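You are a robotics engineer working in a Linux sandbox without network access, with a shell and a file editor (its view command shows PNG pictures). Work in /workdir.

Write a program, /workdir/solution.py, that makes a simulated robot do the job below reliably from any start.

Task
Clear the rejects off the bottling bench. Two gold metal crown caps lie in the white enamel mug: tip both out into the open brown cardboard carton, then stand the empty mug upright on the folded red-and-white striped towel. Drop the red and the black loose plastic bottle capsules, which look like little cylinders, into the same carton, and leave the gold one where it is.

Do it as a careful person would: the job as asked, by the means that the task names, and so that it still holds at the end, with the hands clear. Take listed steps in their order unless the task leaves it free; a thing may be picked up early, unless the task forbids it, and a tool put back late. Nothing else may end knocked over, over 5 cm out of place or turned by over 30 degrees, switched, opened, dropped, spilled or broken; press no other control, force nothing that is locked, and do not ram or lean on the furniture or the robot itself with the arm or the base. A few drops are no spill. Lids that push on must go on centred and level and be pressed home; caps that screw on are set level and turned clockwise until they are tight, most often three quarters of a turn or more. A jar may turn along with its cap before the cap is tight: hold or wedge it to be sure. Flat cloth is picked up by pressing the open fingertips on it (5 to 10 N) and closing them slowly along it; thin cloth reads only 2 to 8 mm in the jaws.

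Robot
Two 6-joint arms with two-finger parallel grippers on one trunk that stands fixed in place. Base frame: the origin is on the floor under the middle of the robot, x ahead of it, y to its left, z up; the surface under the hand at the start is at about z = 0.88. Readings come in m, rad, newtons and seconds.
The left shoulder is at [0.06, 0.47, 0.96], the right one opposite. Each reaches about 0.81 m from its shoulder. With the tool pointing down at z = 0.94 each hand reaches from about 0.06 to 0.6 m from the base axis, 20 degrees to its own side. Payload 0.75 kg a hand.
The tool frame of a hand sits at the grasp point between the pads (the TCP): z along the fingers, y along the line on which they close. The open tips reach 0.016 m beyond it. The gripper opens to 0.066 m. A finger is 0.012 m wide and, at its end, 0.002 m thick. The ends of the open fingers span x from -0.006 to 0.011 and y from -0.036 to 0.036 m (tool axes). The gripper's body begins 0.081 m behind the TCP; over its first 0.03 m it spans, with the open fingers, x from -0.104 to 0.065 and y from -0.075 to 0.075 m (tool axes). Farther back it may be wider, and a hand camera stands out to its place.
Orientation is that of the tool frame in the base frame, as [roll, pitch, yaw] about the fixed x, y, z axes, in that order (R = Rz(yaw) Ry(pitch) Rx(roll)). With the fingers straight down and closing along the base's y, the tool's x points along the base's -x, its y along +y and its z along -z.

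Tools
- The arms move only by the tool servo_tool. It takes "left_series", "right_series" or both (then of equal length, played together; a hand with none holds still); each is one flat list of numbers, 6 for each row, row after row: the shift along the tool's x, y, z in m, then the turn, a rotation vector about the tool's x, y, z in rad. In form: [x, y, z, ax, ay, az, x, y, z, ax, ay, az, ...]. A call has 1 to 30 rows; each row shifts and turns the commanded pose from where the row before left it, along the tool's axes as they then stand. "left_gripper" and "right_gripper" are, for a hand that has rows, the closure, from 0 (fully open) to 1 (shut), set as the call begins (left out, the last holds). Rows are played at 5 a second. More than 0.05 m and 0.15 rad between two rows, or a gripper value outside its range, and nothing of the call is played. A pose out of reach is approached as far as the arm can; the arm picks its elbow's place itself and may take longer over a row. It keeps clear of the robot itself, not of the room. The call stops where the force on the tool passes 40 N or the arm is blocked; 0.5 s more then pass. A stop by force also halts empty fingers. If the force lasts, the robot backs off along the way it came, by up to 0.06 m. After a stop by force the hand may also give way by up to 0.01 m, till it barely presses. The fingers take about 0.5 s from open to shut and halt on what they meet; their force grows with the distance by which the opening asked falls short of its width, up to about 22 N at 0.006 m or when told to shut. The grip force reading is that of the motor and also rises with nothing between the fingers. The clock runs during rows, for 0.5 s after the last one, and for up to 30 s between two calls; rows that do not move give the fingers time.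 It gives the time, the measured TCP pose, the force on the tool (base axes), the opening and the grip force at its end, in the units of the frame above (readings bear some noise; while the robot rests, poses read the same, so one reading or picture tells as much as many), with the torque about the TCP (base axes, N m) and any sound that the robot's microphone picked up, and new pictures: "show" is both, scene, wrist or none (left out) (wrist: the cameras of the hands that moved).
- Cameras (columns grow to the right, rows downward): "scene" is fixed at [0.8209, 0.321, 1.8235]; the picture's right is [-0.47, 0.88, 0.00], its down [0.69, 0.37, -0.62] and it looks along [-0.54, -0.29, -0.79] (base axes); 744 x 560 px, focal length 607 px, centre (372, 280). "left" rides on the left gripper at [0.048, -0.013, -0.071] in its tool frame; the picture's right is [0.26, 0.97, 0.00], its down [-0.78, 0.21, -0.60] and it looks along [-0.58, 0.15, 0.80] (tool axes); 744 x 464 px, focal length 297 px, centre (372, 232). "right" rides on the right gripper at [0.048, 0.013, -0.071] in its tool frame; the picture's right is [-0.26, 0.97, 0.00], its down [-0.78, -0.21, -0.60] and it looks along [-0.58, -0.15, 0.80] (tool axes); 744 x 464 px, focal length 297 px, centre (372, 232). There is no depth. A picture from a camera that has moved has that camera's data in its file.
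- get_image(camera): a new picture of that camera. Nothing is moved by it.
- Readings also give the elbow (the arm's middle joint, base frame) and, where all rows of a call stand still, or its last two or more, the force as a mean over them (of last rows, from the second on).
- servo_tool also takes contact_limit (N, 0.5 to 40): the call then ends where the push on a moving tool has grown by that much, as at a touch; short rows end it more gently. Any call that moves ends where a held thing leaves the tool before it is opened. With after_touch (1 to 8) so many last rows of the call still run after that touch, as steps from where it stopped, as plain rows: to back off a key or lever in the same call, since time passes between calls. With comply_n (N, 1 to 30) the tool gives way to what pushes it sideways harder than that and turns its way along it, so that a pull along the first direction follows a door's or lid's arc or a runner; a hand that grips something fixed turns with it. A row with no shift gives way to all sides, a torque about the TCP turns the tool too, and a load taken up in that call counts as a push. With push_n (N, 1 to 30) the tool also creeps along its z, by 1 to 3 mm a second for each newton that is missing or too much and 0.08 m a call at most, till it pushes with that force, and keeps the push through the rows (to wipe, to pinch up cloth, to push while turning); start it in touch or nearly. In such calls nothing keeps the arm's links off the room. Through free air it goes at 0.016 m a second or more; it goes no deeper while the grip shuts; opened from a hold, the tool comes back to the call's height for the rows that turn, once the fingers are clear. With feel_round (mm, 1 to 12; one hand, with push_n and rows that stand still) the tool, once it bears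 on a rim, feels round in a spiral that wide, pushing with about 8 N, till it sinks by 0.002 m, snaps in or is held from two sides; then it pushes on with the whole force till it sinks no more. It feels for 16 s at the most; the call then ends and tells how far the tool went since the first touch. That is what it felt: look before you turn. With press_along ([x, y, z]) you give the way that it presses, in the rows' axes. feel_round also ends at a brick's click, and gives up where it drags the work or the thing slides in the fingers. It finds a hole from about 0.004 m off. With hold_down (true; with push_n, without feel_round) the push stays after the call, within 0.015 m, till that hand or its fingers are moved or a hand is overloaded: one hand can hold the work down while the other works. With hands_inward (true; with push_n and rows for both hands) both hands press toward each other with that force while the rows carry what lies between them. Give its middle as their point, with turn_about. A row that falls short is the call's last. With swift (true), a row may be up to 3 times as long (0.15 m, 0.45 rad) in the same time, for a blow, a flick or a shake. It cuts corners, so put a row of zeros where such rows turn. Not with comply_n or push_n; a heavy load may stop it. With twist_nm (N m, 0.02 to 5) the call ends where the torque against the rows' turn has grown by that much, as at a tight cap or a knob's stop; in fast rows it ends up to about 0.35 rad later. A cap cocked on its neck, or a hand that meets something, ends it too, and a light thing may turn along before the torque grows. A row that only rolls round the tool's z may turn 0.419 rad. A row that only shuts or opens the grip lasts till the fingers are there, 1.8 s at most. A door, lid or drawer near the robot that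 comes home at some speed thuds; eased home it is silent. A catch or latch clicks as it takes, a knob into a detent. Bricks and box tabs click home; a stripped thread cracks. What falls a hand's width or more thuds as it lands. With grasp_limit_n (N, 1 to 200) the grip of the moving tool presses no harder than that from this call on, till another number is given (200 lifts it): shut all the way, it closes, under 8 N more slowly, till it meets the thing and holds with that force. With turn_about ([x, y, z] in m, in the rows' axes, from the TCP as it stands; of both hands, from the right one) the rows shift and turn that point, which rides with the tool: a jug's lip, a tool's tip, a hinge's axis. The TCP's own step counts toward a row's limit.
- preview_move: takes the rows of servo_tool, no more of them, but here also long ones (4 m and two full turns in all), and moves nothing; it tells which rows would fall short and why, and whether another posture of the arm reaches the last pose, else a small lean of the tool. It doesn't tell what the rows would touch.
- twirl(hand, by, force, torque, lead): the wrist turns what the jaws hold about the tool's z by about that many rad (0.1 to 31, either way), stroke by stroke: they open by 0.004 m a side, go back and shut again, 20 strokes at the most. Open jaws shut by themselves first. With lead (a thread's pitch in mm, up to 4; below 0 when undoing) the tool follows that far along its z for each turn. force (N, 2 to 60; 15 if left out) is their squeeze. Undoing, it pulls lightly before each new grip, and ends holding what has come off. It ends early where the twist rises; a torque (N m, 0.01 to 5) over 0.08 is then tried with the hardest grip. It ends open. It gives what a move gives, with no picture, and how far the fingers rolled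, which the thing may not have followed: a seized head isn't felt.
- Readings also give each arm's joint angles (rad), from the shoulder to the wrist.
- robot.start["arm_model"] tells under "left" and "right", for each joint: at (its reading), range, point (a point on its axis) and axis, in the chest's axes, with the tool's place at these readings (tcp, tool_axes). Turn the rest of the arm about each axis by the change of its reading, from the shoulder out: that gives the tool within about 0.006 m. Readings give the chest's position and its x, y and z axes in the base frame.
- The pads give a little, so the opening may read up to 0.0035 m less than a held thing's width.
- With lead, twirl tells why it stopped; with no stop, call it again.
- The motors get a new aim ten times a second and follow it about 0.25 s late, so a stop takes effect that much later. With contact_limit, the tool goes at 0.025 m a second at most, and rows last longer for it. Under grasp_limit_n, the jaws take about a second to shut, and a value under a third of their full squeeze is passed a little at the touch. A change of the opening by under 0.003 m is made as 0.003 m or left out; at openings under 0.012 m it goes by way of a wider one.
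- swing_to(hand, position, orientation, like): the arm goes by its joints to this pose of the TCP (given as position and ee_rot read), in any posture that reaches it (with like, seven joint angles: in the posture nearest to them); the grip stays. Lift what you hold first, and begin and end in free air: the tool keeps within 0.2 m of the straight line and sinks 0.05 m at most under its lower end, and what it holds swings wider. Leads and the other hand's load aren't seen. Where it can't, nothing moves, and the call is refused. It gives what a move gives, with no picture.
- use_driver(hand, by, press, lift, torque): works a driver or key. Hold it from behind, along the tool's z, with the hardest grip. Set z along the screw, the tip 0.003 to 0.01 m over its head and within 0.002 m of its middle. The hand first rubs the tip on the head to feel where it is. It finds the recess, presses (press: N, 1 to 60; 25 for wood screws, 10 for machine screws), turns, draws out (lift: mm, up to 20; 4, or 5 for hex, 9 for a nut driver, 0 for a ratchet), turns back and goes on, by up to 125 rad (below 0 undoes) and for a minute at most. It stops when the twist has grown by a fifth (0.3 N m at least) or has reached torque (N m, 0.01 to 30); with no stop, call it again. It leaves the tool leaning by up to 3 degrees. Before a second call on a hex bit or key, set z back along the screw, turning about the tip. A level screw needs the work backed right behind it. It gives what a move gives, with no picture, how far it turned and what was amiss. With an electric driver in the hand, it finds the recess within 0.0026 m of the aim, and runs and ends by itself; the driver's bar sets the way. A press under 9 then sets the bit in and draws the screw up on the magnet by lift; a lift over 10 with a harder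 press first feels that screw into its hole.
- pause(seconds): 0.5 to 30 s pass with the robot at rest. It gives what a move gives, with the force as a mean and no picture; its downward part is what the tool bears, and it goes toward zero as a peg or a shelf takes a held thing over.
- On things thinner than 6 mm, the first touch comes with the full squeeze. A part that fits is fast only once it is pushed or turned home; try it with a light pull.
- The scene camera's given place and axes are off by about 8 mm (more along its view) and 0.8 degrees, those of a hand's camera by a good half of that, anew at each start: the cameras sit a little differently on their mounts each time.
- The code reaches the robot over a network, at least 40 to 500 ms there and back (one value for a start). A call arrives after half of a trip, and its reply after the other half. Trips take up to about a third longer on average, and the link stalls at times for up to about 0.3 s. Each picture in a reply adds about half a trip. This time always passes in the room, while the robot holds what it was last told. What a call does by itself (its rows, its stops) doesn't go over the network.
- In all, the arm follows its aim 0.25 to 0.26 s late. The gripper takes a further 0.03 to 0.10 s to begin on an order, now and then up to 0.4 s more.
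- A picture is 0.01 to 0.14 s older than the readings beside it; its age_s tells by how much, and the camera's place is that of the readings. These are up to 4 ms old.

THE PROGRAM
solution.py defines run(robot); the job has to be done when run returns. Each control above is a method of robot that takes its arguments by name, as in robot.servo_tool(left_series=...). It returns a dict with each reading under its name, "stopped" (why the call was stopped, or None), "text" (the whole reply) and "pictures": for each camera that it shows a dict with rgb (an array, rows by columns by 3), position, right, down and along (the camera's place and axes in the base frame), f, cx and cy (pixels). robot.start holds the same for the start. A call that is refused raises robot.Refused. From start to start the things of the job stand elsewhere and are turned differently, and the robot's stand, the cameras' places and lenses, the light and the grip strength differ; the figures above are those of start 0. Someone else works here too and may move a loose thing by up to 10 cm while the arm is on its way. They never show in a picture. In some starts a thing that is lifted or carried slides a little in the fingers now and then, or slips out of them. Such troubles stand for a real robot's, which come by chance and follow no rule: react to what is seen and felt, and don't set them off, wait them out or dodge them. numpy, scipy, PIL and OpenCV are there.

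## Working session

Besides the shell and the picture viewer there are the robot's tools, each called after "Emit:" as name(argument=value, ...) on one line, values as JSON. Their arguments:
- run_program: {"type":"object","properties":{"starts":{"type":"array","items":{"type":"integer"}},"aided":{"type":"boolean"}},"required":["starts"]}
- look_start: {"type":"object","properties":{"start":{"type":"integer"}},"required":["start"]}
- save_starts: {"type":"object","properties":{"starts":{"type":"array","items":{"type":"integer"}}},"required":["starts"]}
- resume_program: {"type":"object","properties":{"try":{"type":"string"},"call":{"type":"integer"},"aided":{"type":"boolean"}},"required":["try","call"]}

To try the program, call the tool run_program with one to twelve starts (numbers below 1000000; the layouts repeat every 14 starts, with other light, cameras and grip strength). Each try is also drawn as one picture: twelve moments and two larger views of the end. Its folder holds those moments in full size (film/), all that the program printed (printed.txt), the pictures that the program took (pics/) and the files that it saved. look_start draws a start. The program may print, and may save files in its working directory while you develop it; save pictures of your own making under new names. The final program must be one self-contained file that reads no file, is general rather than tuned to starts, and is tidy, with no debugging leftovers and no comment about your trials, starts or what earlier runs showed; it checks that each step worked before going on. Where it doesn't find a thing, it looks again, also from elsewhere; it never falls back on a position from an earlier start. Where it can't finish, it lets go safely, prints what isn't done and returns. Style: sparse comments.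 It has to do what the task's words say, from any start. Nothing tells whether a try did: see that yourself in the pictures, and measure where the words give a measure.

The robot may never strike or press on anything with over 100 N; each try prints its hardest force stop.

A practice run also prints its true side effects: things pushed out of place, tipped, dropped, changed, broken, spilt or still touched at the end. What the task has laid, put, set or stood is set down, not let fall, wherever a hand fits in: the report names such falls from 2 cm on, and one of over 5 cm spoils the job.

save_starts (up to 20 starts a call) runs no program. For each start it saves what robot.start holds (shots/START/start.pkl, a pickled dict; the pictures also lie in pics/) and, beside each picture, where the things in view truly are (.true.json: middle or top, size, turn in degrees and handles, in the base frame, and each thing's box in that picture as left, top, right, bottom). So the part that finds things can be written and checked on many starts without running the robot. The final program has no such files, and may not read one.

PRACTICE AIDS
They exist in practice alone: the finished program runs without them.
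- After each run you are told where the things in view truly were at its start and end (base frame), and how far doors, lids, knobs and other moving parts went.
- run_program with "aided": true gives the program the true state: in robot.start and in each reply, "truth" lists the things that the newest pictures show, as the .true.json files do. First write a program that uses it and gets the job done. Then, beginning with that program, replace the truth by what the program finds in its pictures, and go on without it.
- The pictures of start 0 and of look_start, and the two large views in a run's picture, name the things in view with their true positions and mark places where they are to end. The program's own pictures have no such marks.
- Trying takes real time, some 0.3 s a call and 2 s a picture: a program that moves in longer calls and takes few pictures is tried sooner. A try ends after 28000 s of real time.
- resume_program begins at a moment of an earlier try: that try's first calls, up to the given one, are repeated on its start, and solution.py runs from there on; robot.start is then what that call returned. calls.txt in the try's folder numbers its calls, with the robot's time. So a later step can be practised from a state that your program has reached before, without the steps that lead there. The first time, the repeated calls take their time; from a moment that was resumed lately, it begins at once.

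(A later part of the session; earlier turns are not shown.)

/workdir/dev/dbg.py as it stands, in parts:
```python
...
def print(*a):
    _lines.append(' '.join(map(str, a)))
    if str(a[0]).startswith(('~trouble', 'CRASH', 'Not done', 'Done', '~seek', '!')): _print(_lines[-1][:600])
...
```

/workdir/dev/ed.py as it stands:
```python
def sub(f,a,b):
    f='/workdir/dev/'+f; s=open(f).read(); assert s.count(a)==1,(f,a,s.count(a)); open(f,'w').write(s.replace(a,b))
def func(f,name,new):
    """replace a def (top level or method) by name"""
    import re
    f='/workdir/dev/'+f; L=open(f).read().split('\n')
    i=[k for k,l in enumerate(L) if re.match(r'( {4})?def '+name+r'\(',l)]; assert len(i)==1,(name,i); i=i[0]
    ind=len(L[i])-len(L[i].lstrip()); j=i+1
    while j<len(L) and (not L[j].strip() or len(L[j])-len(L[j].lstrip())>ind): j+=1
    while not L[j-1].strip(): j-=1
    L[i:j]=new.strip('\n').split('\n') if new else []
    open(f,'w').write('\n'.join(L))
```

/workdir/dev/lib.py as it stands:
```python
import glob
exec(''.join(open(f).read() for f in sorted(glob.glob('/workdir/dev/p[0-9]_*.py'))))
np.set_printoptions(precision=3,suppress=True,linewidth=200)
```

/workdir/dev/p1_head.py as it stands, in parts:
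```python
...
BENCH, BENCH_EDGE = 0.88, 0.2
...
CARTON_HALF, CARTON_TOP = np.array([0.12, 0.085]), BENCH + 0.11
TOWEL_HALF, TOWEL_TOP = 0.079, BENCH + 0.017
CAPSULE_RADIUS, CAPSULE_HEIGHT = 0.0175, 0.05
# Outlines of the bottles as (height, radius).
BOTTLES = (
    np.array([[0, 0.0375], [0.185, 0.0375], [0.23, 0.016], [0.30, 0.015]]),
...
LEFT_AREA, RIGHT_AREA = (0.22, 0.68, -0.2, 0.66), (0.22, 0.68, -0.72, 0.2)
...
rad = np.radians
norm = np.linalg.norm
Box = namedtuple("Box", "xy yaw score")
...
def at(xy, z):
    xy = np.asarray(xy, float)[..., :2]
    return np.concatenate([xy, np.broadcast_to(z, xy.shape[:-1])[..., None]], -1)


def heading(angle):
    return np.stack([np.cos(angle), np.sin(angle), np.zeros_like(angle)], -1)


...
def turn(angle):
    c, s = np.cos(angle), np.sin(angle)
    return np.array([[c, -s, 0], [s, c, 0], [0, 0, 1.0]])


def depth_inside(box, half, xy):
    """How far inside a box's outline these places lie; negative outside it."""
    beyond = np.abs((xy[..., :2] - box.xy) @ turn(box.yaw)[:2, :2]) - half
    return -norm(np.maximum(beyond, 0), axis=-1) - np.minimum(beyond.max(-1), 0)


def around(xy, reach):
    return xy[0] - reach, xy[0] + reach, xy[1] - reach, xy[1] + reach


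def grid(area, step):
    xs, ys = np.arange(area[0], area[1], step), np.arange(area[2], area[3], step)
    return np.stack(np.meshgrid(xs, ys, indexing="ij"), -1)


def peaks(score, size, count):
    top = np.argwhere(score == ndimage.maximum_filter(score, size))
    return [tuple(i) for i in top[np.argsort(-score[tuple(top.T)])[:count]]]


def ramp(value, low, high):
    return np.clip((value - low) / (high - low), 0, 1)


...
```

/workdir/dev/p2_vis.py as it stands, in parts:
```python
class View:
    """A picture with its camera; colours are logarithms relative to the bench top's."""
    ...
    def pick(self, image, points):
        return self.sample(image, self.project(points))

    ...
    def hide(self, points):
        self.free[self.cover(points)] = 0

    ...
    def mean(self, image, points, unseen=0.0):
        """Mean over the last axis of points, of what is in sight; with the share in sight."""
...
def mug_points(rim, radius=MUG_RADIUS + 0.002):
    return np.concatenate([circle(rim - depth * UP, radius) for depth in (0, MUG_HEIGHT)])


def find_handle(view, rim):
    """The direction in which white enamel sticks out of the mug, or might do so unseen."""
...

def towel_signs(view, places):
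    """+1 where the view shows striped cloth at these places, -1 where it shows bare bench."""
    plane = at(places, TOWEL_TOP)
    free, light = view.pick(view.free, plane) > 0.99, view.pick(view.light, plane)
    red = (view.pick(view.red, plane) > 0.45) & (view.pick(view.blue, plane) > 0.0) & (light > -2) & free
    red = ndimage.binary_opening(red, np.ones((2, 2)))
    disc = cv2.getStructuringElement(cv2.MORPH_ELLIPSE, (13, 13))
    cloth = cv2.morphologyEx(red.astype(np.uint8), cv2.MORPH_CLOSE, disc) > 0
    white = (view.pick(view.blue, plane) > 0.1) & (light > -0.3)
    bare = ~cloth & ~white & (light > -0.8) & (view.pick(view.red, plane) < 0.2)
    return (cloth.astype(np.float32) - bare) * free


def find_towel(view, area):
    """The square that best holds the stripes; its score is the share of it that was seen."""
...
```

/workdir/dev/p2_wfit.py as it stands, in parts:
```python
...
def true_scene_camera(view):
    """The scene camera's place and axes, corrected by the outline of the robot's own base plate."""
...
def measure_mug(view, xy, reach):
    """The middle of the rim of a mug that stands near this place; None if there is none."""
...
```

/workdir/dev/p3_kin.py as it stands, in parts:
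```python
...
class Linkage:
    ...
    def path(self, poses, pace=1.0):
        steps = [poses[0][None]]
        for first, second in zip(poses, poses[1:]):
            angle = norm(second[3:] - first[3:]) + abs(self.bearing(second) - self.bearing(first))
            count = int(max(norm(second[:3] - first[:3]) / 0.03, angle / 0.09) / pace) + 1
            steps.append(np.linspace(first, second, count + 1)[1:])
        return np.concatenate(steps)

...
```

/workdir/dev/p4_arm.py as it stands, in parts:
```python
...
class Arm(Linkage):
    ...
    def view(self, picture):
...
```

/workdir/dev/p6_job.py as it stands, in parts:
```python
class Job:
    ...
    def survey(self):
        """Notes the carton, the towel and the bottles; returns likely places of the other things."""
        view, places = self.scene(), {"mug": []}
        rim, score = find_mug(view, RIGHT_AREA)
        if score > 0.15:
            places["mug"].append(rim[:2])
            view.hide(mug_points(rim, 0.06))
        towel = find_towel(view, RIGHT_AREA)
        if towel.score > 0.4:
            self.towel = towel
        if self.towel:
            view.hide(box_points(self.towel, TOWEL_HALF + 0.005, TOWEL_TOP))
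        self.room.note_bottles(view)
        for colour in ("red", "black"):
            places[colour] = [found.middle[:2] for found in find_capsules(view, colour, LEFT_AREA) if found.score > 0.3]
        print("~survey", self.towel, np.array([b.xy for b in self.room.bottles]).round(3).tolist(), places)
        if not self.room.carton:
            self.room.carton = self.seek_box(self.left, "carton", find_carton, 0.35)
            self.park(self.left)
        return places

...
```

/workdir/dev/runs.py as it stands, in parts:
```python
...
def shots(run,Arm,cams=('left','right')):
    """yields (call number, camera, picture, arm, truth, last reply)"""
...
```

Emit:
run_program(starts=[123,124,125,126,127,128], aided=true)

```text
start 123: the program ran to its end; ended at 523 s after 352 calls; force stops 0; side effects: none; picture: runs/012_start123/film.png
truly, at the start (base frame, m): enamel mug middle [0.4, -0.152, 0.92], turned -90.0 degrees; empty waste carton middle [0.375, 0.12, 0.935], turned -62.0 degrees; crown cap middle [0.4, -0.12, 0.887], turned -90.0 degrees; crown cap middle [0.4, -0.154, 0.887], turned -90.0 degrees; folded tea towel middle [0.41, -0.389, 0.888], turned -91.0 degrees; shrink capsule middle [0.451, 0.34, 0.905], turned 156.0 degrees; shrink capsule middle [0.382, 0.44, 0.905], turned -75.0 degrees; corked bottle middle [0.59, 0.593, 1.03], turned -90.0 degrees; corked bottle middle [0.575, 0.263, 1.03], turned -90.0 degrees; shrink capsule middle [0.59, 0.433, 0.905], turned -90.0 degrees; wooden box lid middle [0.59, -0.487, 0.885], turned -90.0 degrees; new cork middle [0.582, 0.698, 0.908], turned -34.0 degrees; ribbon drawer middle [0.445, 0.37, 0.745], slid to 0.0 (shut 0.0, open 0.315)
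truly, at the end (base frame, m): enamel mug middle [0.404, -0.383, 0.937], turned 165.0 degrees; empty waste carton middle [0.375, 0.12, 0.935], turned -62.0 degrees; crown cap middle [0.303, 0.133, 0.887], turned 35.0 degrees; crown cap middle [0.356, 0.056, 0.887], turned -149.0 degrees; folded tea towel middle [0.41, -0.389, 0.888], turned -91.0 degrees; shrink capsule middle [0.379, 0.118, 0.909], turned -155.0 degrees; shrink capsule middle [0.398, 0.081, 0.909], turned -119.0 degrees; corked bottle middle [0.59, 0.593, 1.03], turned -90.0 degrees; wooden box lid middle [0.59, -0.487, 0.885], turned -90.0 degrees; shrink capsule middle [0.59, 0.433, 0.905], turned -90.0 degrees; stoppers drawer middle [0.445, -0.59, 0.745], slid to 0.0 (shut 0.0, open 0.315); wooden box lid middle [0.58, -0.797, 0.905], turned -89.0 degrees
truly, parts that move: ribbon drawer slides from 0 (shut) to 315 (open) mm: 0 at the start, 0 to 0 on the way, 0 at the end; crown capper ram slides from 0 (shut) to 36 (open) mm: 0 at the start, 0 to 0 on the way, 0 at the end; branding press ram slides from 0 (shut) to 84 (open) mm: -0 at the start, -0 to -0 on the way, -0 at the end; branding press lever turns from 0 (shut) to 80 (open) degrees: -0 at the start, -0 to -0 on the way, -0 at the end; cloths drawer slides from 0 (shut) to 315 (open) mm: 0 at the start, 0 to 0 on the way, 0 at the end; bottle labeller crank turns from 0 (shut) to 360 (open) degrees: 0 at the start, 0 to 0 on the way, 0 at the end; crown capper lever turns from 0 (shut) to 80 (open) degrees: -0 at the start, -0 to -0 on the way, -0 at the end; stoppers drawer slides from 0 (shut) to 315 (open) mm: 0 at the start, 0 to 0 on the way, 0 at the end
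~seek towel (0.3, -0.3)
~seek towel (0.42, -0.3)
~seek towel (0.54, -0.3)
~seek towel (0.3, -0.46)
~seek towel (0.42, -0.46)
~seek towel (0.54, -0.46)
~seek towel (0.3, -0.14)
~seek towel (0.42, -0.14)
~seek towel (0.54, -0.14)
~seek towel (0.3, 0.02)
~seek towel (0.42, 0.02)
~seek towel (0.54, 0.02)
~trouble: the towel wasn't found
~seek towel (0.3, -0.3)
~seek towel (0.42, -0.3)
~seek towel (0.54, -0.3)
~seek towel (0.3, -0.3)
~seek towel (0.42, -0.3)
~seek towel (0.54, -0.3)
~seek towel (0.3, -0.46)
~seek towel (0.42, -0.46)
~seek towel (0.54, -0.46)
~seek towel (0.3, -0.14)
~seek towel (0.42, -0.14)
~seek towel (0.54, -0.14)
~seek towel (0.3, 0.02)
~seek towel (0.42, 0.02)
~seek towel (0.54, 0.02)
~trouble: the towel wasn't found
~seek towel (0.3, -0.3)
~seek towel (0.42, -0.3)
~seek towel (0.54, -0.3)
~seek towel (0.3, -0.3)
~seek towel (0.42, -0.3)
~seek towel (0.54, -0.3)
~seek towel (0.3, -0.46)
~seek towel (0.42, -0.46)
~seek towel (0.54, -0.46)
~seek towel (0.3, -0.14)
~seek towel (0.42, -0.14)
~seek towel (0.54, -0.14)
~seek towel (0.3, 0.02)
~seek towel (0.42, 0.02)
~seek towel (0.54, 0.02)
~trouble: the towel wasn't found
~seek towel (0.3, -0.3)
~seek towel (0.42, -0.3)
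~seek towel (0.54, -0.3)
~seek towel (0.3, -0.46)
~seek towel (0.42, -0.46)
~seek towel (0.54, -0.46)
~seek towel (0.3, -0.14)
~seek towel (0.42, -0.14)
~seek towel (0.54, -0.14)
~seek towel (0.3, 0.02)
~seek towel (0.42, 0.02)
~seek towel (0.54, 0.02)
~trouble: the towel wasn't found
Not done: emptying the mug and standing it on the towel (the towel wasn't found).

start 124: the program ran to its end; ended at 213 s after 144 calls; force stops 0; side effects: none; picture: runs/012_start124/film.png
truly, at the start (base frame, m): enamel mug middle [0.45, -0.214, 0.92], turned -90.0 degrees; empty waste carton middle [0.392, -0.034, 0.935], turned 175.0 degrees; crown cap middle [0.45, -0.182, 0.887], turned -90.0 degrees; folded tea towel middle [0.453, -0.526, 0.888], turned 60.0 degrees; shrink capsule middle [0.424, 0.376, 0.905], turned 54.0 degrees; shrink capsule middle [0.5, 0.35, 0.905], turned 2.0 degrees; corked bottle middle [0.64, 0.531, 1.03], turned -90.0 degrees; shrink capsule middle [0.64, 0.371, 0.905], turned -90.0 degrees; wooden box lid middle [0.64, -0.549, 0.885], turned -90.0 degrees; new cork middle [0.632, 0.636, 0.908], turned -34.0 degrees; corked bottle middle [0.625, 0.201, 1.03], turned -90.0 degrees
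truly, at the end (base frame, m): enamel mug middle [0.436, -0.523, 0.937], turned 178.0 degrees; empty waste carton middle [0.392, -0.034, 0.935], turned 175.0 degrees; crown cap middle [0.398, -0.019, 0.887], turned 179.0 degrees; crown cap middle [0.377, -0.094, 0.887], turned -12.0 degrees; folded tea towel middle [0.453, -0.526, 0.888], turned 60.0 degrees; shrink capsule middle [0.299, -0.032, 0.902], turned -22.0 degrees; shrink capsule middle [0.354, -0.036, 0.909], turned -42.0 degrees; corked bottle middle [0.64, 0.531, 1.03], turned -90.0 degrees
truly, parts that move: cloths drawer slides from 0 (shut) to 315 (open) mm: 0 at the start, 0 to 0 on the way, 0 at the end; stoppers drawer slides from 0 (shut) to 315 (open) mm: 0 at the start, 0 to 0 on the way, 0 at the end; sprung label roller slides from 0 (shut) to 22 (open) mm: -0 at the start, -0 to -0 on the way, -0 at the end; labeller roller arm turns from 0 (shut) to 52 (open) degrees: 0 at the start, 0 to 0 on the way, 0 at the end
~seek towel (0.3, -0.3)
~seek towel (0.42, -0.3)
~seek towel (0.54, -0.3)
Done.

start 125: the program ran to its end; ended at 156 s after 101 calls; force stops 0; side effects: none; picture: runs/012_start125/film.png
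truly, at the start (base frame, m): enamel mug middle [0.4, -0.082, 0.92], turned -90.0 degrees; empty waste carton middle [0.434, 0.136, 0.935], turned 91.0 degrees; crown cap middle [0.4, -0.05, 0.887], turned -90.0 degrees; crown cap middle [0.4, -0.084, 0.887], turned -90.0 degrees; folded tea towel middle [0.343, -0.386, 0.888], turned 37.0 degrees; shrink capsule middle [0.4, 0.363, 0.905], turned -53.0 degrees; shrink capsule middle [0.37, 0.486, 0.905], turned -49.0 degrees; corked bottle middle [0.575, 0.333, 1.03], turned -90.0 degrees; shrink capsule middle [0.59, 0.503, 0.905], turned -90.0 degrees; corked bottle middle [0.59, 0.663, 1.03], turned -90.0 degrees; wooden box lid middle [0.59, -0.417, 0.885], turned -90.0 degrees
truly, at the end (base frame, m): enamel mug middle [0.332, -0.382, 0.937], turned -141.0 degrees; empty waste carton middle [0.434, 0.136, 0.935], turned 91.0 degrees; crown cap middle [0.414, 0.039, 0.887], turned -150.0 degrees; crown cap middle [0.416, 0.132, 0.887], turned -15.0 degrees; folded tea towel middle [0.343, -0.386, 0.888], turned 37.0 degrees; shrink capsule middle [0.433, 0.068, 0.902], turned 44.0 degrees; shrink capsule middle [0.404, 0.205, 0.902], turned -141.0 degrees; corked bottle middle [0.59, 0.663, 1.03], turned -90.0 degrees; shrink capsule middle [0.59, 0.503, 0.905], turned -90.0 degrees; wooden box lid middle [0.58, -0.727, 0.905], turned -89.0 degrees; wooden box lid middle [0.58, -0.727, 0.895], turned -91.0 degrees; corked bottle middle [0.575, 0.333, 1.03], turned -90.0 degrees; wooden box lid middle [0.58, -0.727, 0.885], turned -89.0 degrees; stoppers drawer middle [0.445, -0.59, 0.745], slid to 0.0 (shut 0.0, open 0.315); wooden box lid middle [0.59, -0.417, 0.885], turned -90.0 degrees
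truly, parts that move: sprung label roller slides from 0 (shut) to 22 (open) mm: -0 at the start, -0 to -0 on the way, -0 at the end; labeller roller arm turns from 0 (shut) to 52 (open) degrees: 0 at the start, 0 to 0 on the way, 0 at the end; bottle labeller crank turns from 0 (shut) to 360 (open) degrees: 0 at the start, 0 to 0 on the way, 0 at the end; stoppers drawer slides from 0 (shut) to 315 (open) mm: 0 at the start, 0 to 0 on the way, 0 at the end
Done.

start 126: the program ran to its end; ended at 182 s after 97 calls; force stops 0; side effects: none; picture: runs/012_start126/film.png
truly, at the start (base frame, m): enamel mug middle [0.339, -0.165, 0.92], turned -90.0 degrees; empty waste carton middle [0.338, 0.059, 0.935], turned -177.0 degrees; crown cap middle [0.339, -0.133, 0.887], turned -90.0 degrees; crown cap middle [0.339, -0.167, 0.887], turned -90.0 degrees; folded tea towel middle [0.328, -0.448, 0.888], turned -17.0 degrees; shrink capsule middle [0.277, 0.397, 0.905], turned 156.0 degrees; shrink capsule middle [0.444, 0.337, 0.905], turned -2.0 degrees; corked bottle middle [0.529, 0.58, 1.03], turned -90.0 degrees; shrink capsule middle [0.529, 0.42, 0.905], turned -90.0 degrees; corked bottle middle [0.514, 0.25, 1.03], turned -90.0 degrees; wooden box lid middle [0.529, -0.5, 0.885], turned -90.0 degrees; new cork middle [0.521, 0.685, 0.908], turned -34.0 degrees; juice bottle middle [0.529, -0.17, 0.995], turned -90.0 degrees; new cork middle [0.577, 0.685, 0.908], turned 125.0 degrees
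truly, at the end (base frame, m): enamel mug middle [0.32, -0.454, 0.937], turned -152.0 degrees; empty waste carton middle [0.338, 0.059, 0.935], turned -177.0 degrees; crown cap middle [0.292, 0.016, 0.887], turned -74.0 degrees; crown cap middle [0.438, 0.007, 0.887], turned 9.0 degrees; folded tea towel middle [0.328, -0.448, 0.888], turned -17.0 degrees; shrink capsule middle [0.298, 0.087, 0.902], turned -94.0 degrees; shrink capsule middle [0.245, 0.016, 0.902], turned 8.0 degrees; wooden box lid middle [0.529, -0.5, 0.885], turned -90.0 degrees; shrink capsule middle [0.529, 0.42, 0.905], turned -90.0 degrees; wooden box lid middle [0.519, -0.81, 0.905], turned -89.0 degrees; wooden box lid middle [0.519, -0.81, 0.895], turned -91.0 degrees; wooden box lid middle [0.519, -0.81, 0.885], turned -89.0 degrees; corked bottle middle [0.514, 0.25, 1.03], turned -90.0 degrees; stoppers drawer middle [0.445, -0.64, 0.745], slid to 0.0 (shut 0.0, open 0.315)
truly, parts that move: cloths drawer slides from 0 (shut) to 315 (open) mm: 0 at the start, 0 to 0 on the way, 0 at the end; stoppers drawer slides from 0 (shut) to 315 (open) mm: 0 at the start, 0 to 0 on the way, 0 at the end; ribbon drawer slides from 0 (shut) to 315 (open) mm: 0 at the start, 0 to 0 on the way, 0 at the end; corks drawer slides from 0 (shut) to 315 (open) mm: 0 at the start, 0 to 0 on the way, 0 at the end; sprung label roller slides from 0 (shut) to 22 (open) mm: -0 at the start, -0 to -0 on the way, -0 at the end; labeller roller arm turns from 0 (shut) to 52 (open) degrees: 0 at the start, 0 to 0 on the way, 0 at the end
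Done.

start 127: the program ran to its end; ended at 151 s after 101 calls; force stops 0; side effects: none; picture: runs/012_start127/film.png
truly, at the start (base frame, m): enamel mug middle [0.4, -0.174, 0.92], turned -90.0 degrees; empty waste carton middle [0.354, 0.087, 0.935], turned 173.0 degrees; crown cap middle [0.4, -0.176, 0.887], turned -90.0 degrees; folded tea towel middle [0.36, -0.433, 0.888], turned 34.0 degrees; shrink capsule middle [0.371, 0.227, 0.905], turned 157.0 degrees; shrink capsule middle [0.496, 0.37, 0.905], turned 108.0 degrees; corked bottle middle [0.59, 0.571, 1.03], turned -90.0 degrees; shrink capsule middle [0.59, 0.411, 0.905], turned -90.0 degrees; corked bottle middle [0.575, 0.241, 1.03], turned -90.0 degrees; wooden box lid middle [0.59, -0.509, 0.885], turned -90.0 degrees; new cork middle [0.582, 0.676, 0.908], turned -34.0 degrees
truly, at the end (base frame, m): enamel mug middle [0.354, -0.431, 0.937], turned -146.0 degrees; empty waste carton middle [0.354, 0.087, 0.935], turned 173.0 degrees; crown cap middle [0.386, 0.095, 0.887], turned 107.0 degrees; crown cap middle [0.341, 0.022, 0.887], turned 151.0 degrees; folded tea towel middle [0.36, -0.433, 0.888], turned 34.0 degrees; shrink capsule middle [0.348, 0.139, 0.902], turned -180.0 degrees; shrink capsule middle [0.409, 0.034, 0.902], turned 20.0 degrees; wooden box lid middle [0.59, -0.509, 0.885], turned -90.0 degrees; shrink capsule middle [0.59, 0.411, 0.905], turned -90.0 degrees; stoppers drawer middle [0.445, -0.69, 0.745], slid to 0.0 (shut 0.0, open 0.315)
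truly, parts that move: corks drawer slides from 0 (shut) to 315 (open) mm: 0 at the start, 0 to 0 on the way, 0 at the end; sprung label roller slides from 0 (shut) to 22 (open) mm: -0 at the start, -0 to -0 on the way, -0 at the end; labeller roller arm turns from 0 (shut) to 52 (open) degrees: 0 at the start, 0 to 0 on the way, 0 at the end; capsule shrinker power switch turns from 0 (shut) to 70 (open) degrees: 0 at the start, 0 to 0 on the way, 0 at the end; labeller turntable turns from 0 (shut) to 360 (open) degrees: 0 at the start, 0 to 0 on the way, 0 at the end; stoppers drawer slides from 0 (shut) to 315 (open) mm: 0 at the start, 0 to 0 on the way, 0 at the end
Done.

start 128: the program ran to its end; ended at 171 s after 98 calls; force stops 0; side effects: none; picture: runs/012_start128/film.png
truly, at the start (base frame, m): enamel mug middle [0.383, -0.165, 0.92], turned -90.0 degrees; empty waste carton middle [0.394, 0.025, 0.935], turned 176.0 degrees; crown cap middle [0.383, -0.133, 0.887], turned -90.0 degrees; folded tea towel middle [0.39, -0.468, 0.888], turned 176.0 degrees; shrink capsule middle [0.352, 0.327, 0.905], turned 123.0 degrees; shrink capsule middle [0.417, 0.249, 0.905], turned -9.0 degrees; corked bottle middle [0.573, 0.58, 1.03], turned -90.0 degrees; shrink capsule middle [0.573, 0.42, 0.905], turned -90.0 degrees; corked bottle middle [0.558, 0.25, 1.03], turned -90.0 degrees; wooden box lid middle [0.573, -0.5, 0.885], turned -90.0 degrees; new cork middle [0.565, 0.685, 0.908], turned -34.0 degrees; juice bottle middle [0.573, -0.17, 0.995], turned -90.0 degrees
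truly, at the end (base frame, m): enamel mug middle [0.382, -0.482, 0.937], turned -155.0 degrees; empty waste carton middle [0.394, 0.025, 0.935], turned 177.0 degrees; crown cap middle [0.451, -0.044, 0.888], turned -53.0 degrees; crown cap middle [0.471, -0.02, 0.887], turned -71.0 degrees; folded tea towel middle [0.39, -0.468, 0.888], turned 176.0 degrees; shrink capsule middle [0.357, 0.054, 0.902], turned 43.0 degrees; shrink capsule middle [0.428, 0.01, 0.909], turned -20.0 degrees; corked bottle middle [0.573, 0.58, 1.03], turned -90.0 degrees; wooden box lid middle [0.573, -0.5, 0.885], turned -90.0 degrees; new cork middle [0.621, 0.685, 0.908], turned 125.0 degrees; cork tray middle [0.593, 0.73, 0.891], turned -90.0 degrees; wooden box lid middle [0.563, -0.81, 0.905], turned -89.0 degrees; new cork middle [0.621, 0.73, 0.908], turned -9.0 degrees; house wine bottle middle [0.563, 0.88, 1.03], turned -90.0 degrees; wooden box lid middle [0.563, -0.81, 0.895], turned -91.0 degrees
truly, parts that move: cloths drawer slides from 0 (shut) to 315 (open) mm: 0 at the start, 0 to 0 on the way, 0 at the end; stoppers drawer slides from 0 (shut) to 315 (open) mm: 0 at the start, 0 to 0 on the way, 0 at the end; ribbon drawer slides from 0 (shut) to 315 (open) mm: 0 at the start, 0 to 0 on the way, 0 at the end; sprung label roller slides from 0 (shut) to 22 (open) mm: -0 at the start, -0 to -0 on the way, -0 at the end
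Done.
```

```bash
cd /workdir; for s in 123 124; do grep -E '^~(towel|box|handle|survey|held)' runs/012_start$s/log.txt | cut -c1-170 | head -14; echo; done; grep -hE '^~towel.* [-0-9.e]+$' runs/01[12]*/log.txt | grep -v 'score=0.0)' | cut -c1-140 | sort | uniq | head -20
```

```text
~survey Box(xy=array([ 0.417, -0.388]), yaw=0.0, score=0.8229450583457947) [[0.572, 0.266], [0.592, -0.158], [0.588, -0.054], [0.588, 0.586]] {'mug': [array([ 0.406, -0.1
~handle [-0.087 -0.996  0.   ] gold 0.09192375219463256
~towel Box(xy=array([ 0.393, -0.143]), yaw=0.0, score=0.0) 0.079
~held [ 0.003 -0.038 -0.02 ] [-0.031  0.003 -1.   ] 0.97 0.0029
~held [ 0.004 -0.038 -0.02 ] [-0.012  0.005 -1.   ] 0.95 0.0029
~held [ 0.004 -0.037 -0.02 ] [-0.015  0.004 -1.   ] 0.73 0.0029
~towel Box(xy=array([ 0.418, -0.39 ]), yaw=0.0, score=0.6457298398017883) Box(xy=array([ 0.417, -0.388]), yaw=0.0, score=0.8229450583457947)
~survey None [[0.576, 0.266], [0.596, -0.158], [0.588, -0.054], [0.588, 0.586]] {'mug': [array([ 0.42 , -0.398])], 'red': [], 'black': [array([0.385, 0.437]), array([0.23
~handle [-0.766 -0.643  0.   ] gold 0.0
~towel Box(xy=array([ 0.333, -0.384]), yaw=1.4660765716752369, score=0.1374242901802063) -0.0020786437626907905
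~box Box(xy=array([ 0.397, -0.389]), yaw=0.0, score=0.2717513144016266)
~box Box(xy=array([ 0.306, -0.376]), yaw=1.3089969389957472, score=0.24615727365016937)
~box Box(xy=array([ 0.309, -0.373]), yaw=1.2042771838760873, score=0.11438893526792526)
~box Box(xy=array([ 0.539, -0.301]), yaw=0.0, score=0.002243230352178216)

~survey Box(xy=array([ 0.463, -0.532]), yaw=1.0471975511965976, score=0.721947431564331) [[0.636, 0.206], [0.644, -0.218], [0.648, 0.546], [0.648, -0.13]] {'mug': [array(
~handle [-0.087 -0.996  0.   ] gold 0.07663618864292589
~towel Box(xy=array([ 0.445, -0.199]), yaw=0.0, score=0.0) 0.079
~held [ 0.001 -0.039 -0.015] [-0.011  0.002 -1.   ] 0.91 0.0033
~held [ 0.002 -0.04  -0.015] [ 0.018 -0.001 -1.   ] 0.86 0.0033
~held [ 0.001 -0.04  -0.016] [ 0.02  -0.002 -1.   ] 0.83 0.0033
~towel Box(xy=array([ 0.463, -0.532]), yaw=1.0471975511965976, score=0.4056765139102936) Box(xy=array([ 0.463, -0.532]), yaw=1.0471975511965976, score=0.721947431564331)
~survey None [[0.636, 0.206], [0.644, -0.218], [0.648, 0.546], [0.304, -0.278], [0.648, -0.13]] {'mug': [array([ 0.222, -0.59 ])], 'red': [array([0.428, 0.388])], 'black'
~handle [-0.985 -0.174  0.   ] gold 0.0
~towel Box(xy=array([ 0.388, -0.486]), yaw=0.9948376736367679, score=0.16857588291168213) -0.008997998601400561
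~box Box(xy=array([ 0.3, -0.3]), yaw=0.0, score=0.0)
~box Box(xy=array([ 0.419, -0.302]), yaw=0.2617993877991494, score=2.926088563981466e-05)
~box Box(xy=array([ 0.405, -0.437]), yaw=0.3141592653589793, score=0.009574255906045437)
~box Box(xy=array([ 0.439, -0.527]), yaw=1.0471975511965976, score=0.30191898345947266)

~towel Box(xy=array([ 0.323, -0.466]), yaw=1.2042771838760873, score=0.275021493434906) 0.07057864376269066
~towel Box(xy=array([ 0.325, -0.388]), yaw=0.0, score=0.14629065990447998) -0.007793905256917158
~towel Box(xy=array([ 0.328, -0.384]), yaw=1.4660765716752369, score=0.14634652435779572) -0.0063193845034315715
~towel Box(xy=array([ 0.329, -0.384]), yaw=1.4660765716752369, score=0.16862908005714417) -0.0023354005194475974
~towel Box(xy=array([ 0.33 , -0.384]), yaw=1.4660765716752369, score=0.13977894186973572) -0.0013286437626907066
~towel Box(xy=array([ 0.33 , -0.384]), yaw=1.4660765716752369, score=0.17049112915992737) -0.0035786437626909307
~towel Box(xy=array([ 0.333, -0.384]), yaw=1.4660765716752369, score=0.1374242901802063) -0.0020786437626907905
~towel Box(xy=array([ 0.333, -0.384]), yaw=1.4660765716752369, score=0.1390259861946106) -0.0014407127282080878
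~towel Box(xy=array([ 0.34 , -0.538]), yaw=0.3141592653589793, score=0.21613529324531555) 0.06217135623730918
~towel Box(xy=array([ 0.347, -0.401]), yaw=0.6806784082777885, score=0.22626331448554993) 0.06457864376269071
~towel Box(xy=array([ 0.359, -0.429]), yaw=0.6283185307179586, score=0.21489381790161133) 0.07057864376269085
~towel Box(xy=array([ 0.367, -0.466]), yaw=0.9948376736367679, score=0.18417301774024963) 0.0725786437626907
~towel Box(xy=array([ 0.372, -0.458]), yaw=1.4660765716752369, score=0.23555608093738556) 0.05642135623730929
~towel Box(xy=array([ 0.388, -0.486]), yaw=0.9948376736367679, score=0.16857588291168213) -0.008997998601400561
~towel Box(xy=array([ 0.451, -0.523]), yaw=0.9948376736367679, score=0.12759780883789062) 0.0782453104293574
~towel Box(xy=array([ 0.456, -0.566]), yaw=0.8377580409572782, score=0.1943252980709076) 0.0784213562373093
```

```bash
cd /workdir; cat > dev/t_tw.py <<'E'
import sys; sys.path.insert(0,'/workdir/dev')
from lib import *; from runs import *; import lib
lib.print=lambda *a:None
ims=[]
for run in sys.argv[1:]:
    seen=False
    for n,c,p,arm,truth,last in shots(run,Arm,('right',)):
        m=[t for t in truth if t['name']=='enamel mug']
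        v=arm.view(p)
        if m and abs(m[0]['centre'][2]-0.937)<0.003 and arm.opening>0.06:
            rim=measure_mug(v,np.array(m[0]['centre'][:2]),0.1)
            h=find_handle(v,rim)
            v.hide(np.concatenate([mug_points(rim), mug_points(rim + 0.06 * h, 0.016)]))
            g=grid(around(rim,0.232),0.002)
            s=towel_signs(v,g)
            top=np.clip(v.pick(np.float32(p['rgb']),at(g,TOWEL_TOP)),0,255)
            ims.append(np.hstack([p['rgb'][:464],cv2.resize(top,(464,464)),cv2.resize(np.dstack([s*127+128]*3),(464,464))]).astype(np.uint8))
            break
Image.fromarray(np.vstack(ims)).save('/tmp/a.png')
E
python3 dev/t_tw.py runs/012_start123 runs/012_start124
```

```text
(no output)
```

View /tmp/a.png

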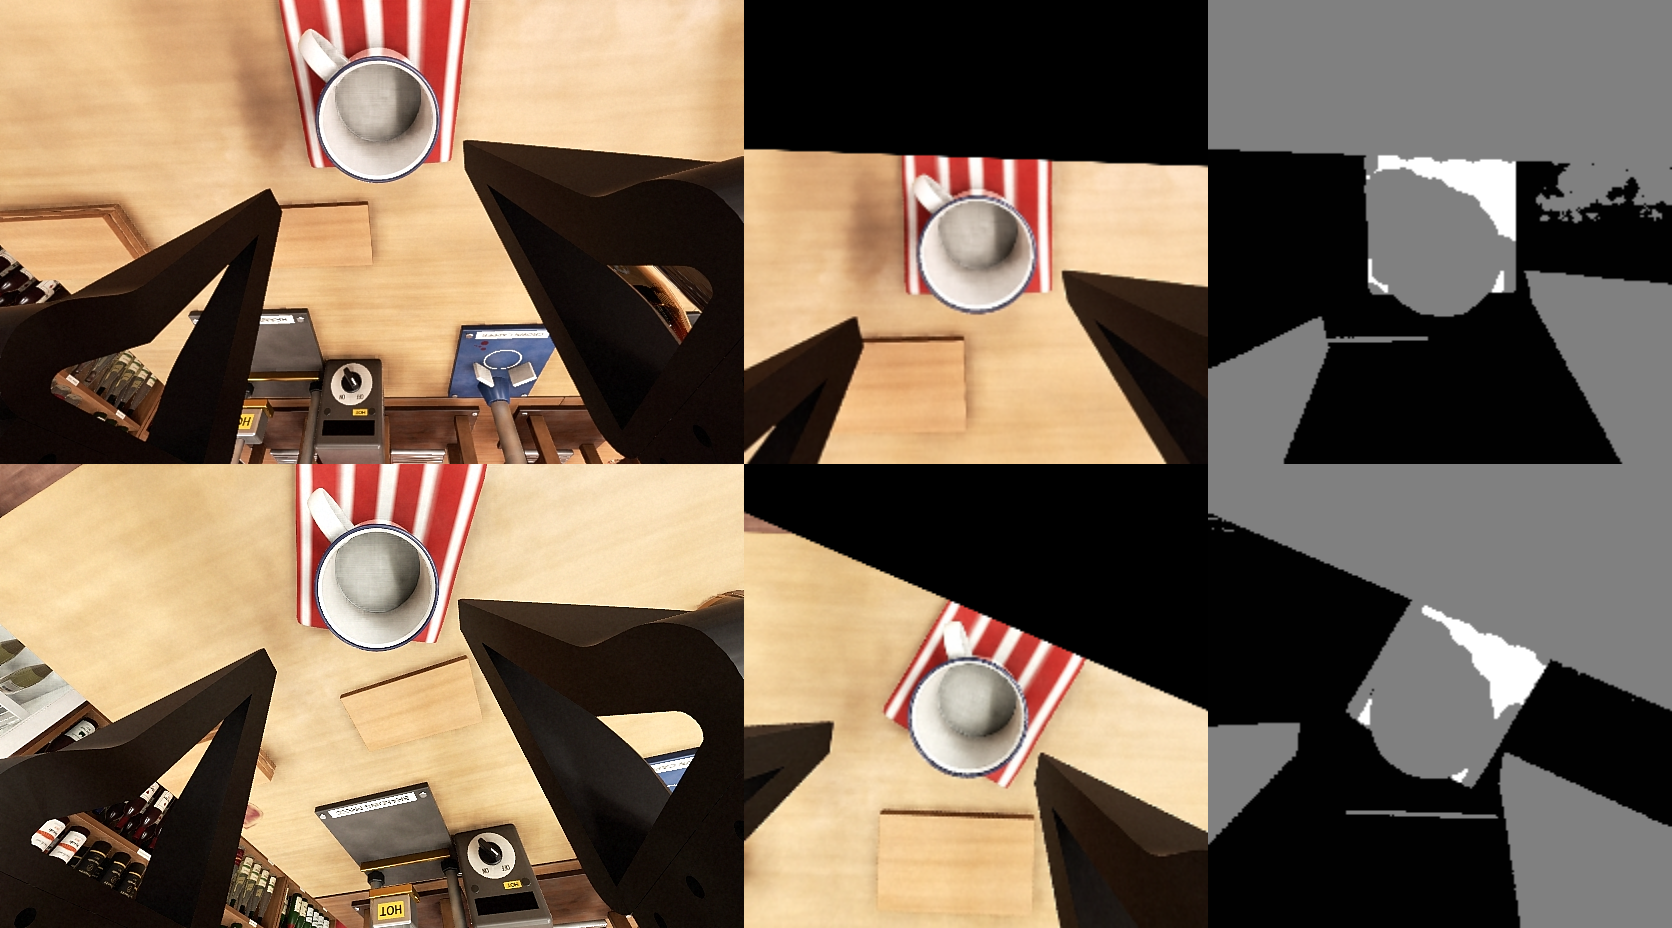

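```bash
cd /workdir; python3 - <<'E'
import sys; sys.path.insert(0,'dev')
from ed import *
sub('p2_vis.py','''    return (cloth.astype(np.float32) - bare) * free
''','''    return (cloth.astype(np.float32) - ndimage.binary_erosion(bare, iterations=5 if view.close else 1)) * free
''')
sub('p6_job.py','''            view.hide(mug_points(rim, 0.06))
        towel = find_towel(view, RIGHT_AREA)
        if towel.score > 0.4:
            self.towel = towel
''','''            view.hide(mug_points(rim))
        towel = find_towel(view, RIGHT_AREA)
        if towel.score > 0.2:
            self.towel = towel
''')
E
cat > dev/t_tw.py <<'E'
import sys; sys.path.insert(0,'/workdir/dev')
from lib import *; from runs import *; import lib,data
lib.print=lambda *a:None
for run in sys.argv[1:]:
    out=[]
    s=int(run.split('start')[1]); T=np.array(data.get(s,'folded tea towel')[0]['centre'])
    for n,c,p,arm,truth,last in shots(run,Arm,('right',)):
        m=[t for t in truth if t['name']=='enamel mug']
        v=arm.view(p)
        if m and abs(m[0]['centre'][2]-0.937)<0.003 and arm.opening>0.06 and arm.position[2]>1.1 and len(out)<3:
            rim=measure_mug(v,np.array(m[0]['centre'][:2]),0.1)
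            if rim is None: continue
            h=find_handle(v,rim)
            v.hide(np.concatenate([mug_points(rim), mug_points(rim + 0.06 * h, 0.016)]))
            t=find_towel(v,around(rim,0.1))
            out.append(f'{t.score:.2f} {depth_inside(t,TOWEL_HALF,rim):.3f} z{rim[2]:.3f}')
    print(run,out)
E
python3 dev/t_tw.py runs/009* runs/01[012]*
```

```text
runs/009_start100 ['0.28 0.062 z0.978']
runs/009_start101 ['0.22 0.071 z0.977']
runs/009_start102 ['0.21 0.072 z0.980']
runs/009_start103 ['0.22 0.069 z0.978']
runs/009_start104 ['0.22 0.065 z0.978']
runs/009_start105 ['0.26 0.071 z0.980']
runs/009_start106 ['0.24 0.070 z0.979']
runs/010_start107 ['0.21 0.071 z0.978']
runs/010_start108 ['0.22 0.072 z0.978']
runs/010_start109 ['0.16 0.063 z0.979']
runs/010_start110 ['0.20 0.075 z0.980']
runs/010_start111 ['0.30 0.054 z0.977']
runs/010_start112 ['0.25 0.065 z0.979']
runs/010_start113 ['0.25 0.067 z0.977']
runs/010_start115 ['0.24 0.054 z0.977']
runs/010_start116 ['0.25 0.063 z0.980']
runs/010_start118 ['0.22 0.062 z0.979']
runs/011_start120 ['0.23 0.075 z0.980']
runs/011_start121 ['0.23 0.077 z0.979']
runs/011_start122 ['0.25 0.060 z0.977']
runs/012_start123 ['0.17 0.064 z0.977', '0.33 0.059 z0.973', '0.26 0.061 z0.979']
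runs/012_start124 ['0.20 0.066 z0.978', '0.31 0.049 z0.973', '0.30 0.057 z0.976']
runs/012_start125 ['0.26 0.064 z0.978']
runs/012_start126 ['0.30 0.068 z0.979']
runs/012_start127 ['0.24 0.069 z0.979']
runs/012_start128 ['0.25 0.062 z0.978']
```

```bash
cd /workdir; cat > dev/t_cap.py <<'E'
import sys; sys.path.insert(0,'/workdir/dev')
from lib import *; from runs import *; import lib,data
lib.print=lambda *a:None
V=[]
for run in sys.argv[1:]:
    s=int(run.split('start')[1]); C=data.get(s,'empty waste carton')[0]
    carton=Box(np.array(C['centre'][:2]),rad(C['yaw']),1); k=0
    for n,c,p,arm,truth,last in shots(run,Arm,('left',)):
        v=arm.view(p); k+=1
        if k<=2: V.append((s,p['rgb'],v,carton,[t['centre'] for t in truth if t['name']=='crown cap']))
pickle.dump(V,open('/tmp/caps.pkl','wb'))
ims=[]
for s,rgb,v,carton,caps in V:
    g=carton.xy+grid((-.13,.13,-.15,.15),0.001)@turn(carton.yaw+np.pi/2)[:2,:2].T
    ims.append(np.clip(v.pick(np.float32(rgb),at(g,BENCH+0.005)),0,255).astype(np.uint8))
while len(ims)%6: ims.append(ims[0]*0)
Image.fromarray(np.vstack([np.hstack(ims[i:i+6]) for i in range(0,len(ims),6)])).save('/tmp/a.png')
E
python3 dev/t_cap.py runs/01[12]*
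```

```text
(no output)
```

View /tmp/a.png

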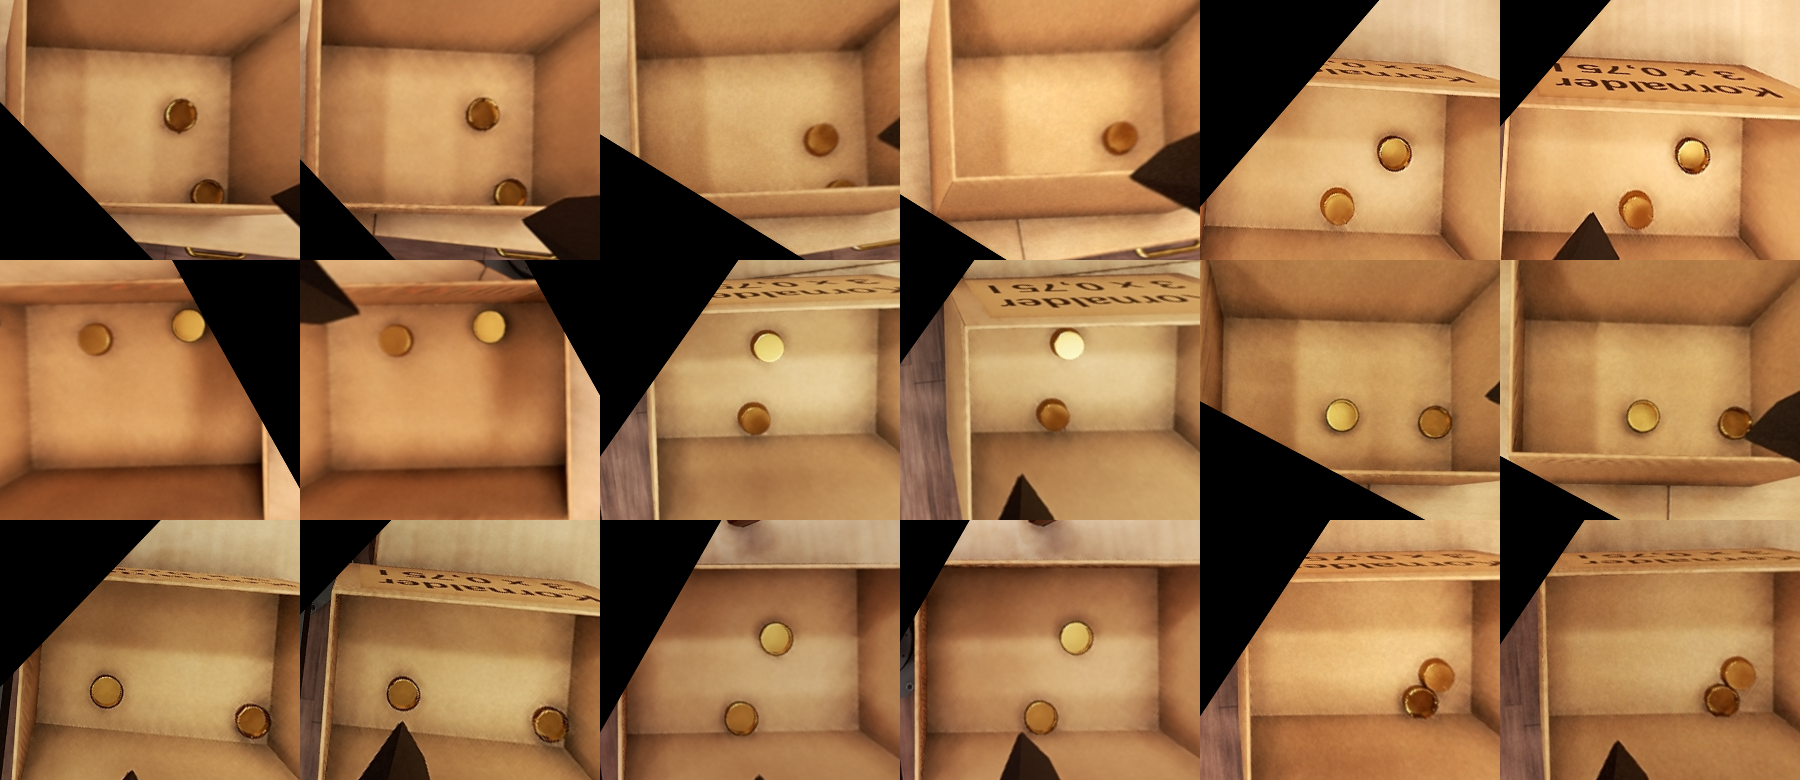

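```bash
cd /workdir; python3 - <<'E'
import sys; sys.path.insert(0,'dev')
from ed import *
sub('p1_head.py','CAPSULE_RADIUS, CAPSULE_HEIGHT = 0.0175, 0.05\n','CAPSULE_RADIUS, CAPSULE_HEIGHT = 0.0175, 0.05\nCAP_RADIUS = 0.016\n')
sub('p2_vis.py','''def towel_signs(view, places):''','''def find_caps(view, carton):
    """The places of the gold discs on the carton's floor."""
    floor = at(carton.xy + grid(around((0, 0), 0.15), 0.002), BENCH + 0.006)
    spokes, score = heading(np.arange(24) * np.pi / 12), 0
    for radius in CAP_RADIUS + np.array([-0.0015, 0, 0.0015]):
        inner, rim, outer, beyond = (view.pick(view.colour, floor[..., None, :] + spokes * (radius + d))
                                     for d in (-0.004, -0.001, 0.003, 0.007))
        step = np.maximum(norm(inner - outer, axis=-1), norm(rim - outer, axis=-1))
        edge = ramp(step - 1.5 * norm(outer - beyond, axis=-1), 0.03, 0.2)
        score = np.maximum(score, edge.mean(-1) * (depth_inside(carton, CARTON_HALF, floor) > -0.02))
    return [(floor[index][:2], score[index]) for index in peaks(score, 17, 4)]


def towel_signs(view, places):''')
E
cat > dev/t_cap2.py <<'E'
import sys; sys.path.insert(0,'/workdir/dev')
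from lib import *; from runs import *; import lib,data,time
lib.print=lambda *a:None
for run in sys.argv[1:]:
    s=int(run.split('start')[1]); C=data.get(s,'empty waste carton')[0]
    carton=Box(np.array(C['centre'][:2]),rad(C['yaw']),1); k=0; out=[]; sc=None; first=None
    for n,c,p,arm,truth,last in shots(run,Arm,('left','scene')):
        if c=='scene':
            v=View(p)
            if first is None: first=v; cam=true_scene_camera(v); v.origin,v.axes=cam
            v.origin,v.axes=cam
            if k==0: sc=v
            continue
        k+=1
        if k==1: out+=[first,sc]
        if k<=2: out.append(arm.view(p))
    t=time.time()
    print(s,' | '.join(' '.join(f'{sc:.2f}' for xy,sc in find_caps(v,carton)[:3]) for v in out),round(time.time()-t,1))
E
python3 dev/t_cap2.py runs/01[12]*
```

```text
120 0.74 0.72 0.71 | 1.00 0.85 0.72 | 1.00 1.00 1.00 | 1.00 1.00 1.00 1.7
121 0.86 0.73 0.71 | 0.74 0.72 0.72 | 1.00 1.00 1.00 | 1.00 1.00 1.00 1.7
122 0.72 0.71 0.68 | 0.80 0.78 0.71 | 0.99 0.98 0.77 | 0.99 0.99 0.75 1.7
123 0.74 0.70 0.69 | 0.95 0.89 0.76 | 1.00 1.00 1.00 | 1.00 1.00 1.00 1.7
124 0.68 0.66 0.64 | 0.83 0.69 0.63 | 1.00 1.00 1.00 | 1.00 1.00 0.96 1.7
125 0.96 0.79 0.78 | 1.00 0.96 0.91 | 1.00 0.99 0.77 | 0.99 0.95 0.76 1.8
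126 0.87 0.81 0.78 | 1.00 1.00 1.00 | 1.00 1.00 0.96 | 1.00 1.00 1.00 1.8
127 0.81 0.73 0.72 | 1.00 1.00 1.00 | 1.00 1.00 0.79 | 1.00 1.00 0.96 1.8
128 0.84 0.80 0.72 | 0.73 0.71 0.71 | 1.00 1.00 0.96 | 0.96 0.96 0.96 1.9
```

```bash
cd /workdir; cat > dev/t_cap3.py <<'E'
import sys; sys.path.insert(0,'/workdir/dev')
from lib import *; from runs import *; import lib,data,time
lib.print=lambda *a:None
V=[]
for run in sys.argv[1:]:
    s=int(run.split('start')[1]); C=data.get(s,'empty waste carton')[0]
    carton=Box(np.array(C['centre'][:2]),rad(C['yaw']),1); k=0; out=[]; sc=None; first=None
    for n,c,p,arm,truth,last in shots(run,Arm,('left','scene')):
        if c=='scene':
            v=View(p)
            if first is None: first=v; cam=true_scene_camera(v); v.origin,v.axes=cam
            v.origin,v.axes=cam
            if k==0: sc=v
            continue
        k+=1
        if k==1: out+=[first,sc]
        if k<=2: out.append(arm.view(p))
    V.append((s,carton,out))
pickle.dump(V,open('/tmp/caps.pkl','wb'))
rows=[]
for j in (1,2):
  for ch in ('rgb','blue'):
    r=[]
    for s,carton,out in V:
        v=out[j]
        g=carton.xy+grid((-.12,.12,-.15,.15),0.0015)@turn(carton.yaw+np.pi/2)[:2,:2].T
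        if ch=='rgb': im=np.exp(v.pick(v.colour,at(g,BENCH+.005)))*v.bench_colour
        else: im=np.dstack([(v.pick(v.blue,at(g,BENCH+.005))+1.2)*200]*3)
        r.append(np.clip(im,0,255).astype(np.uint8))
    rows.append(np.hstack(r))
Image.fromarray(np.vstack(rows)).save('/tmp/a.png')
E
python3 dev/t_cap3.py runs/01[12]*
```

```text
(no output)
```

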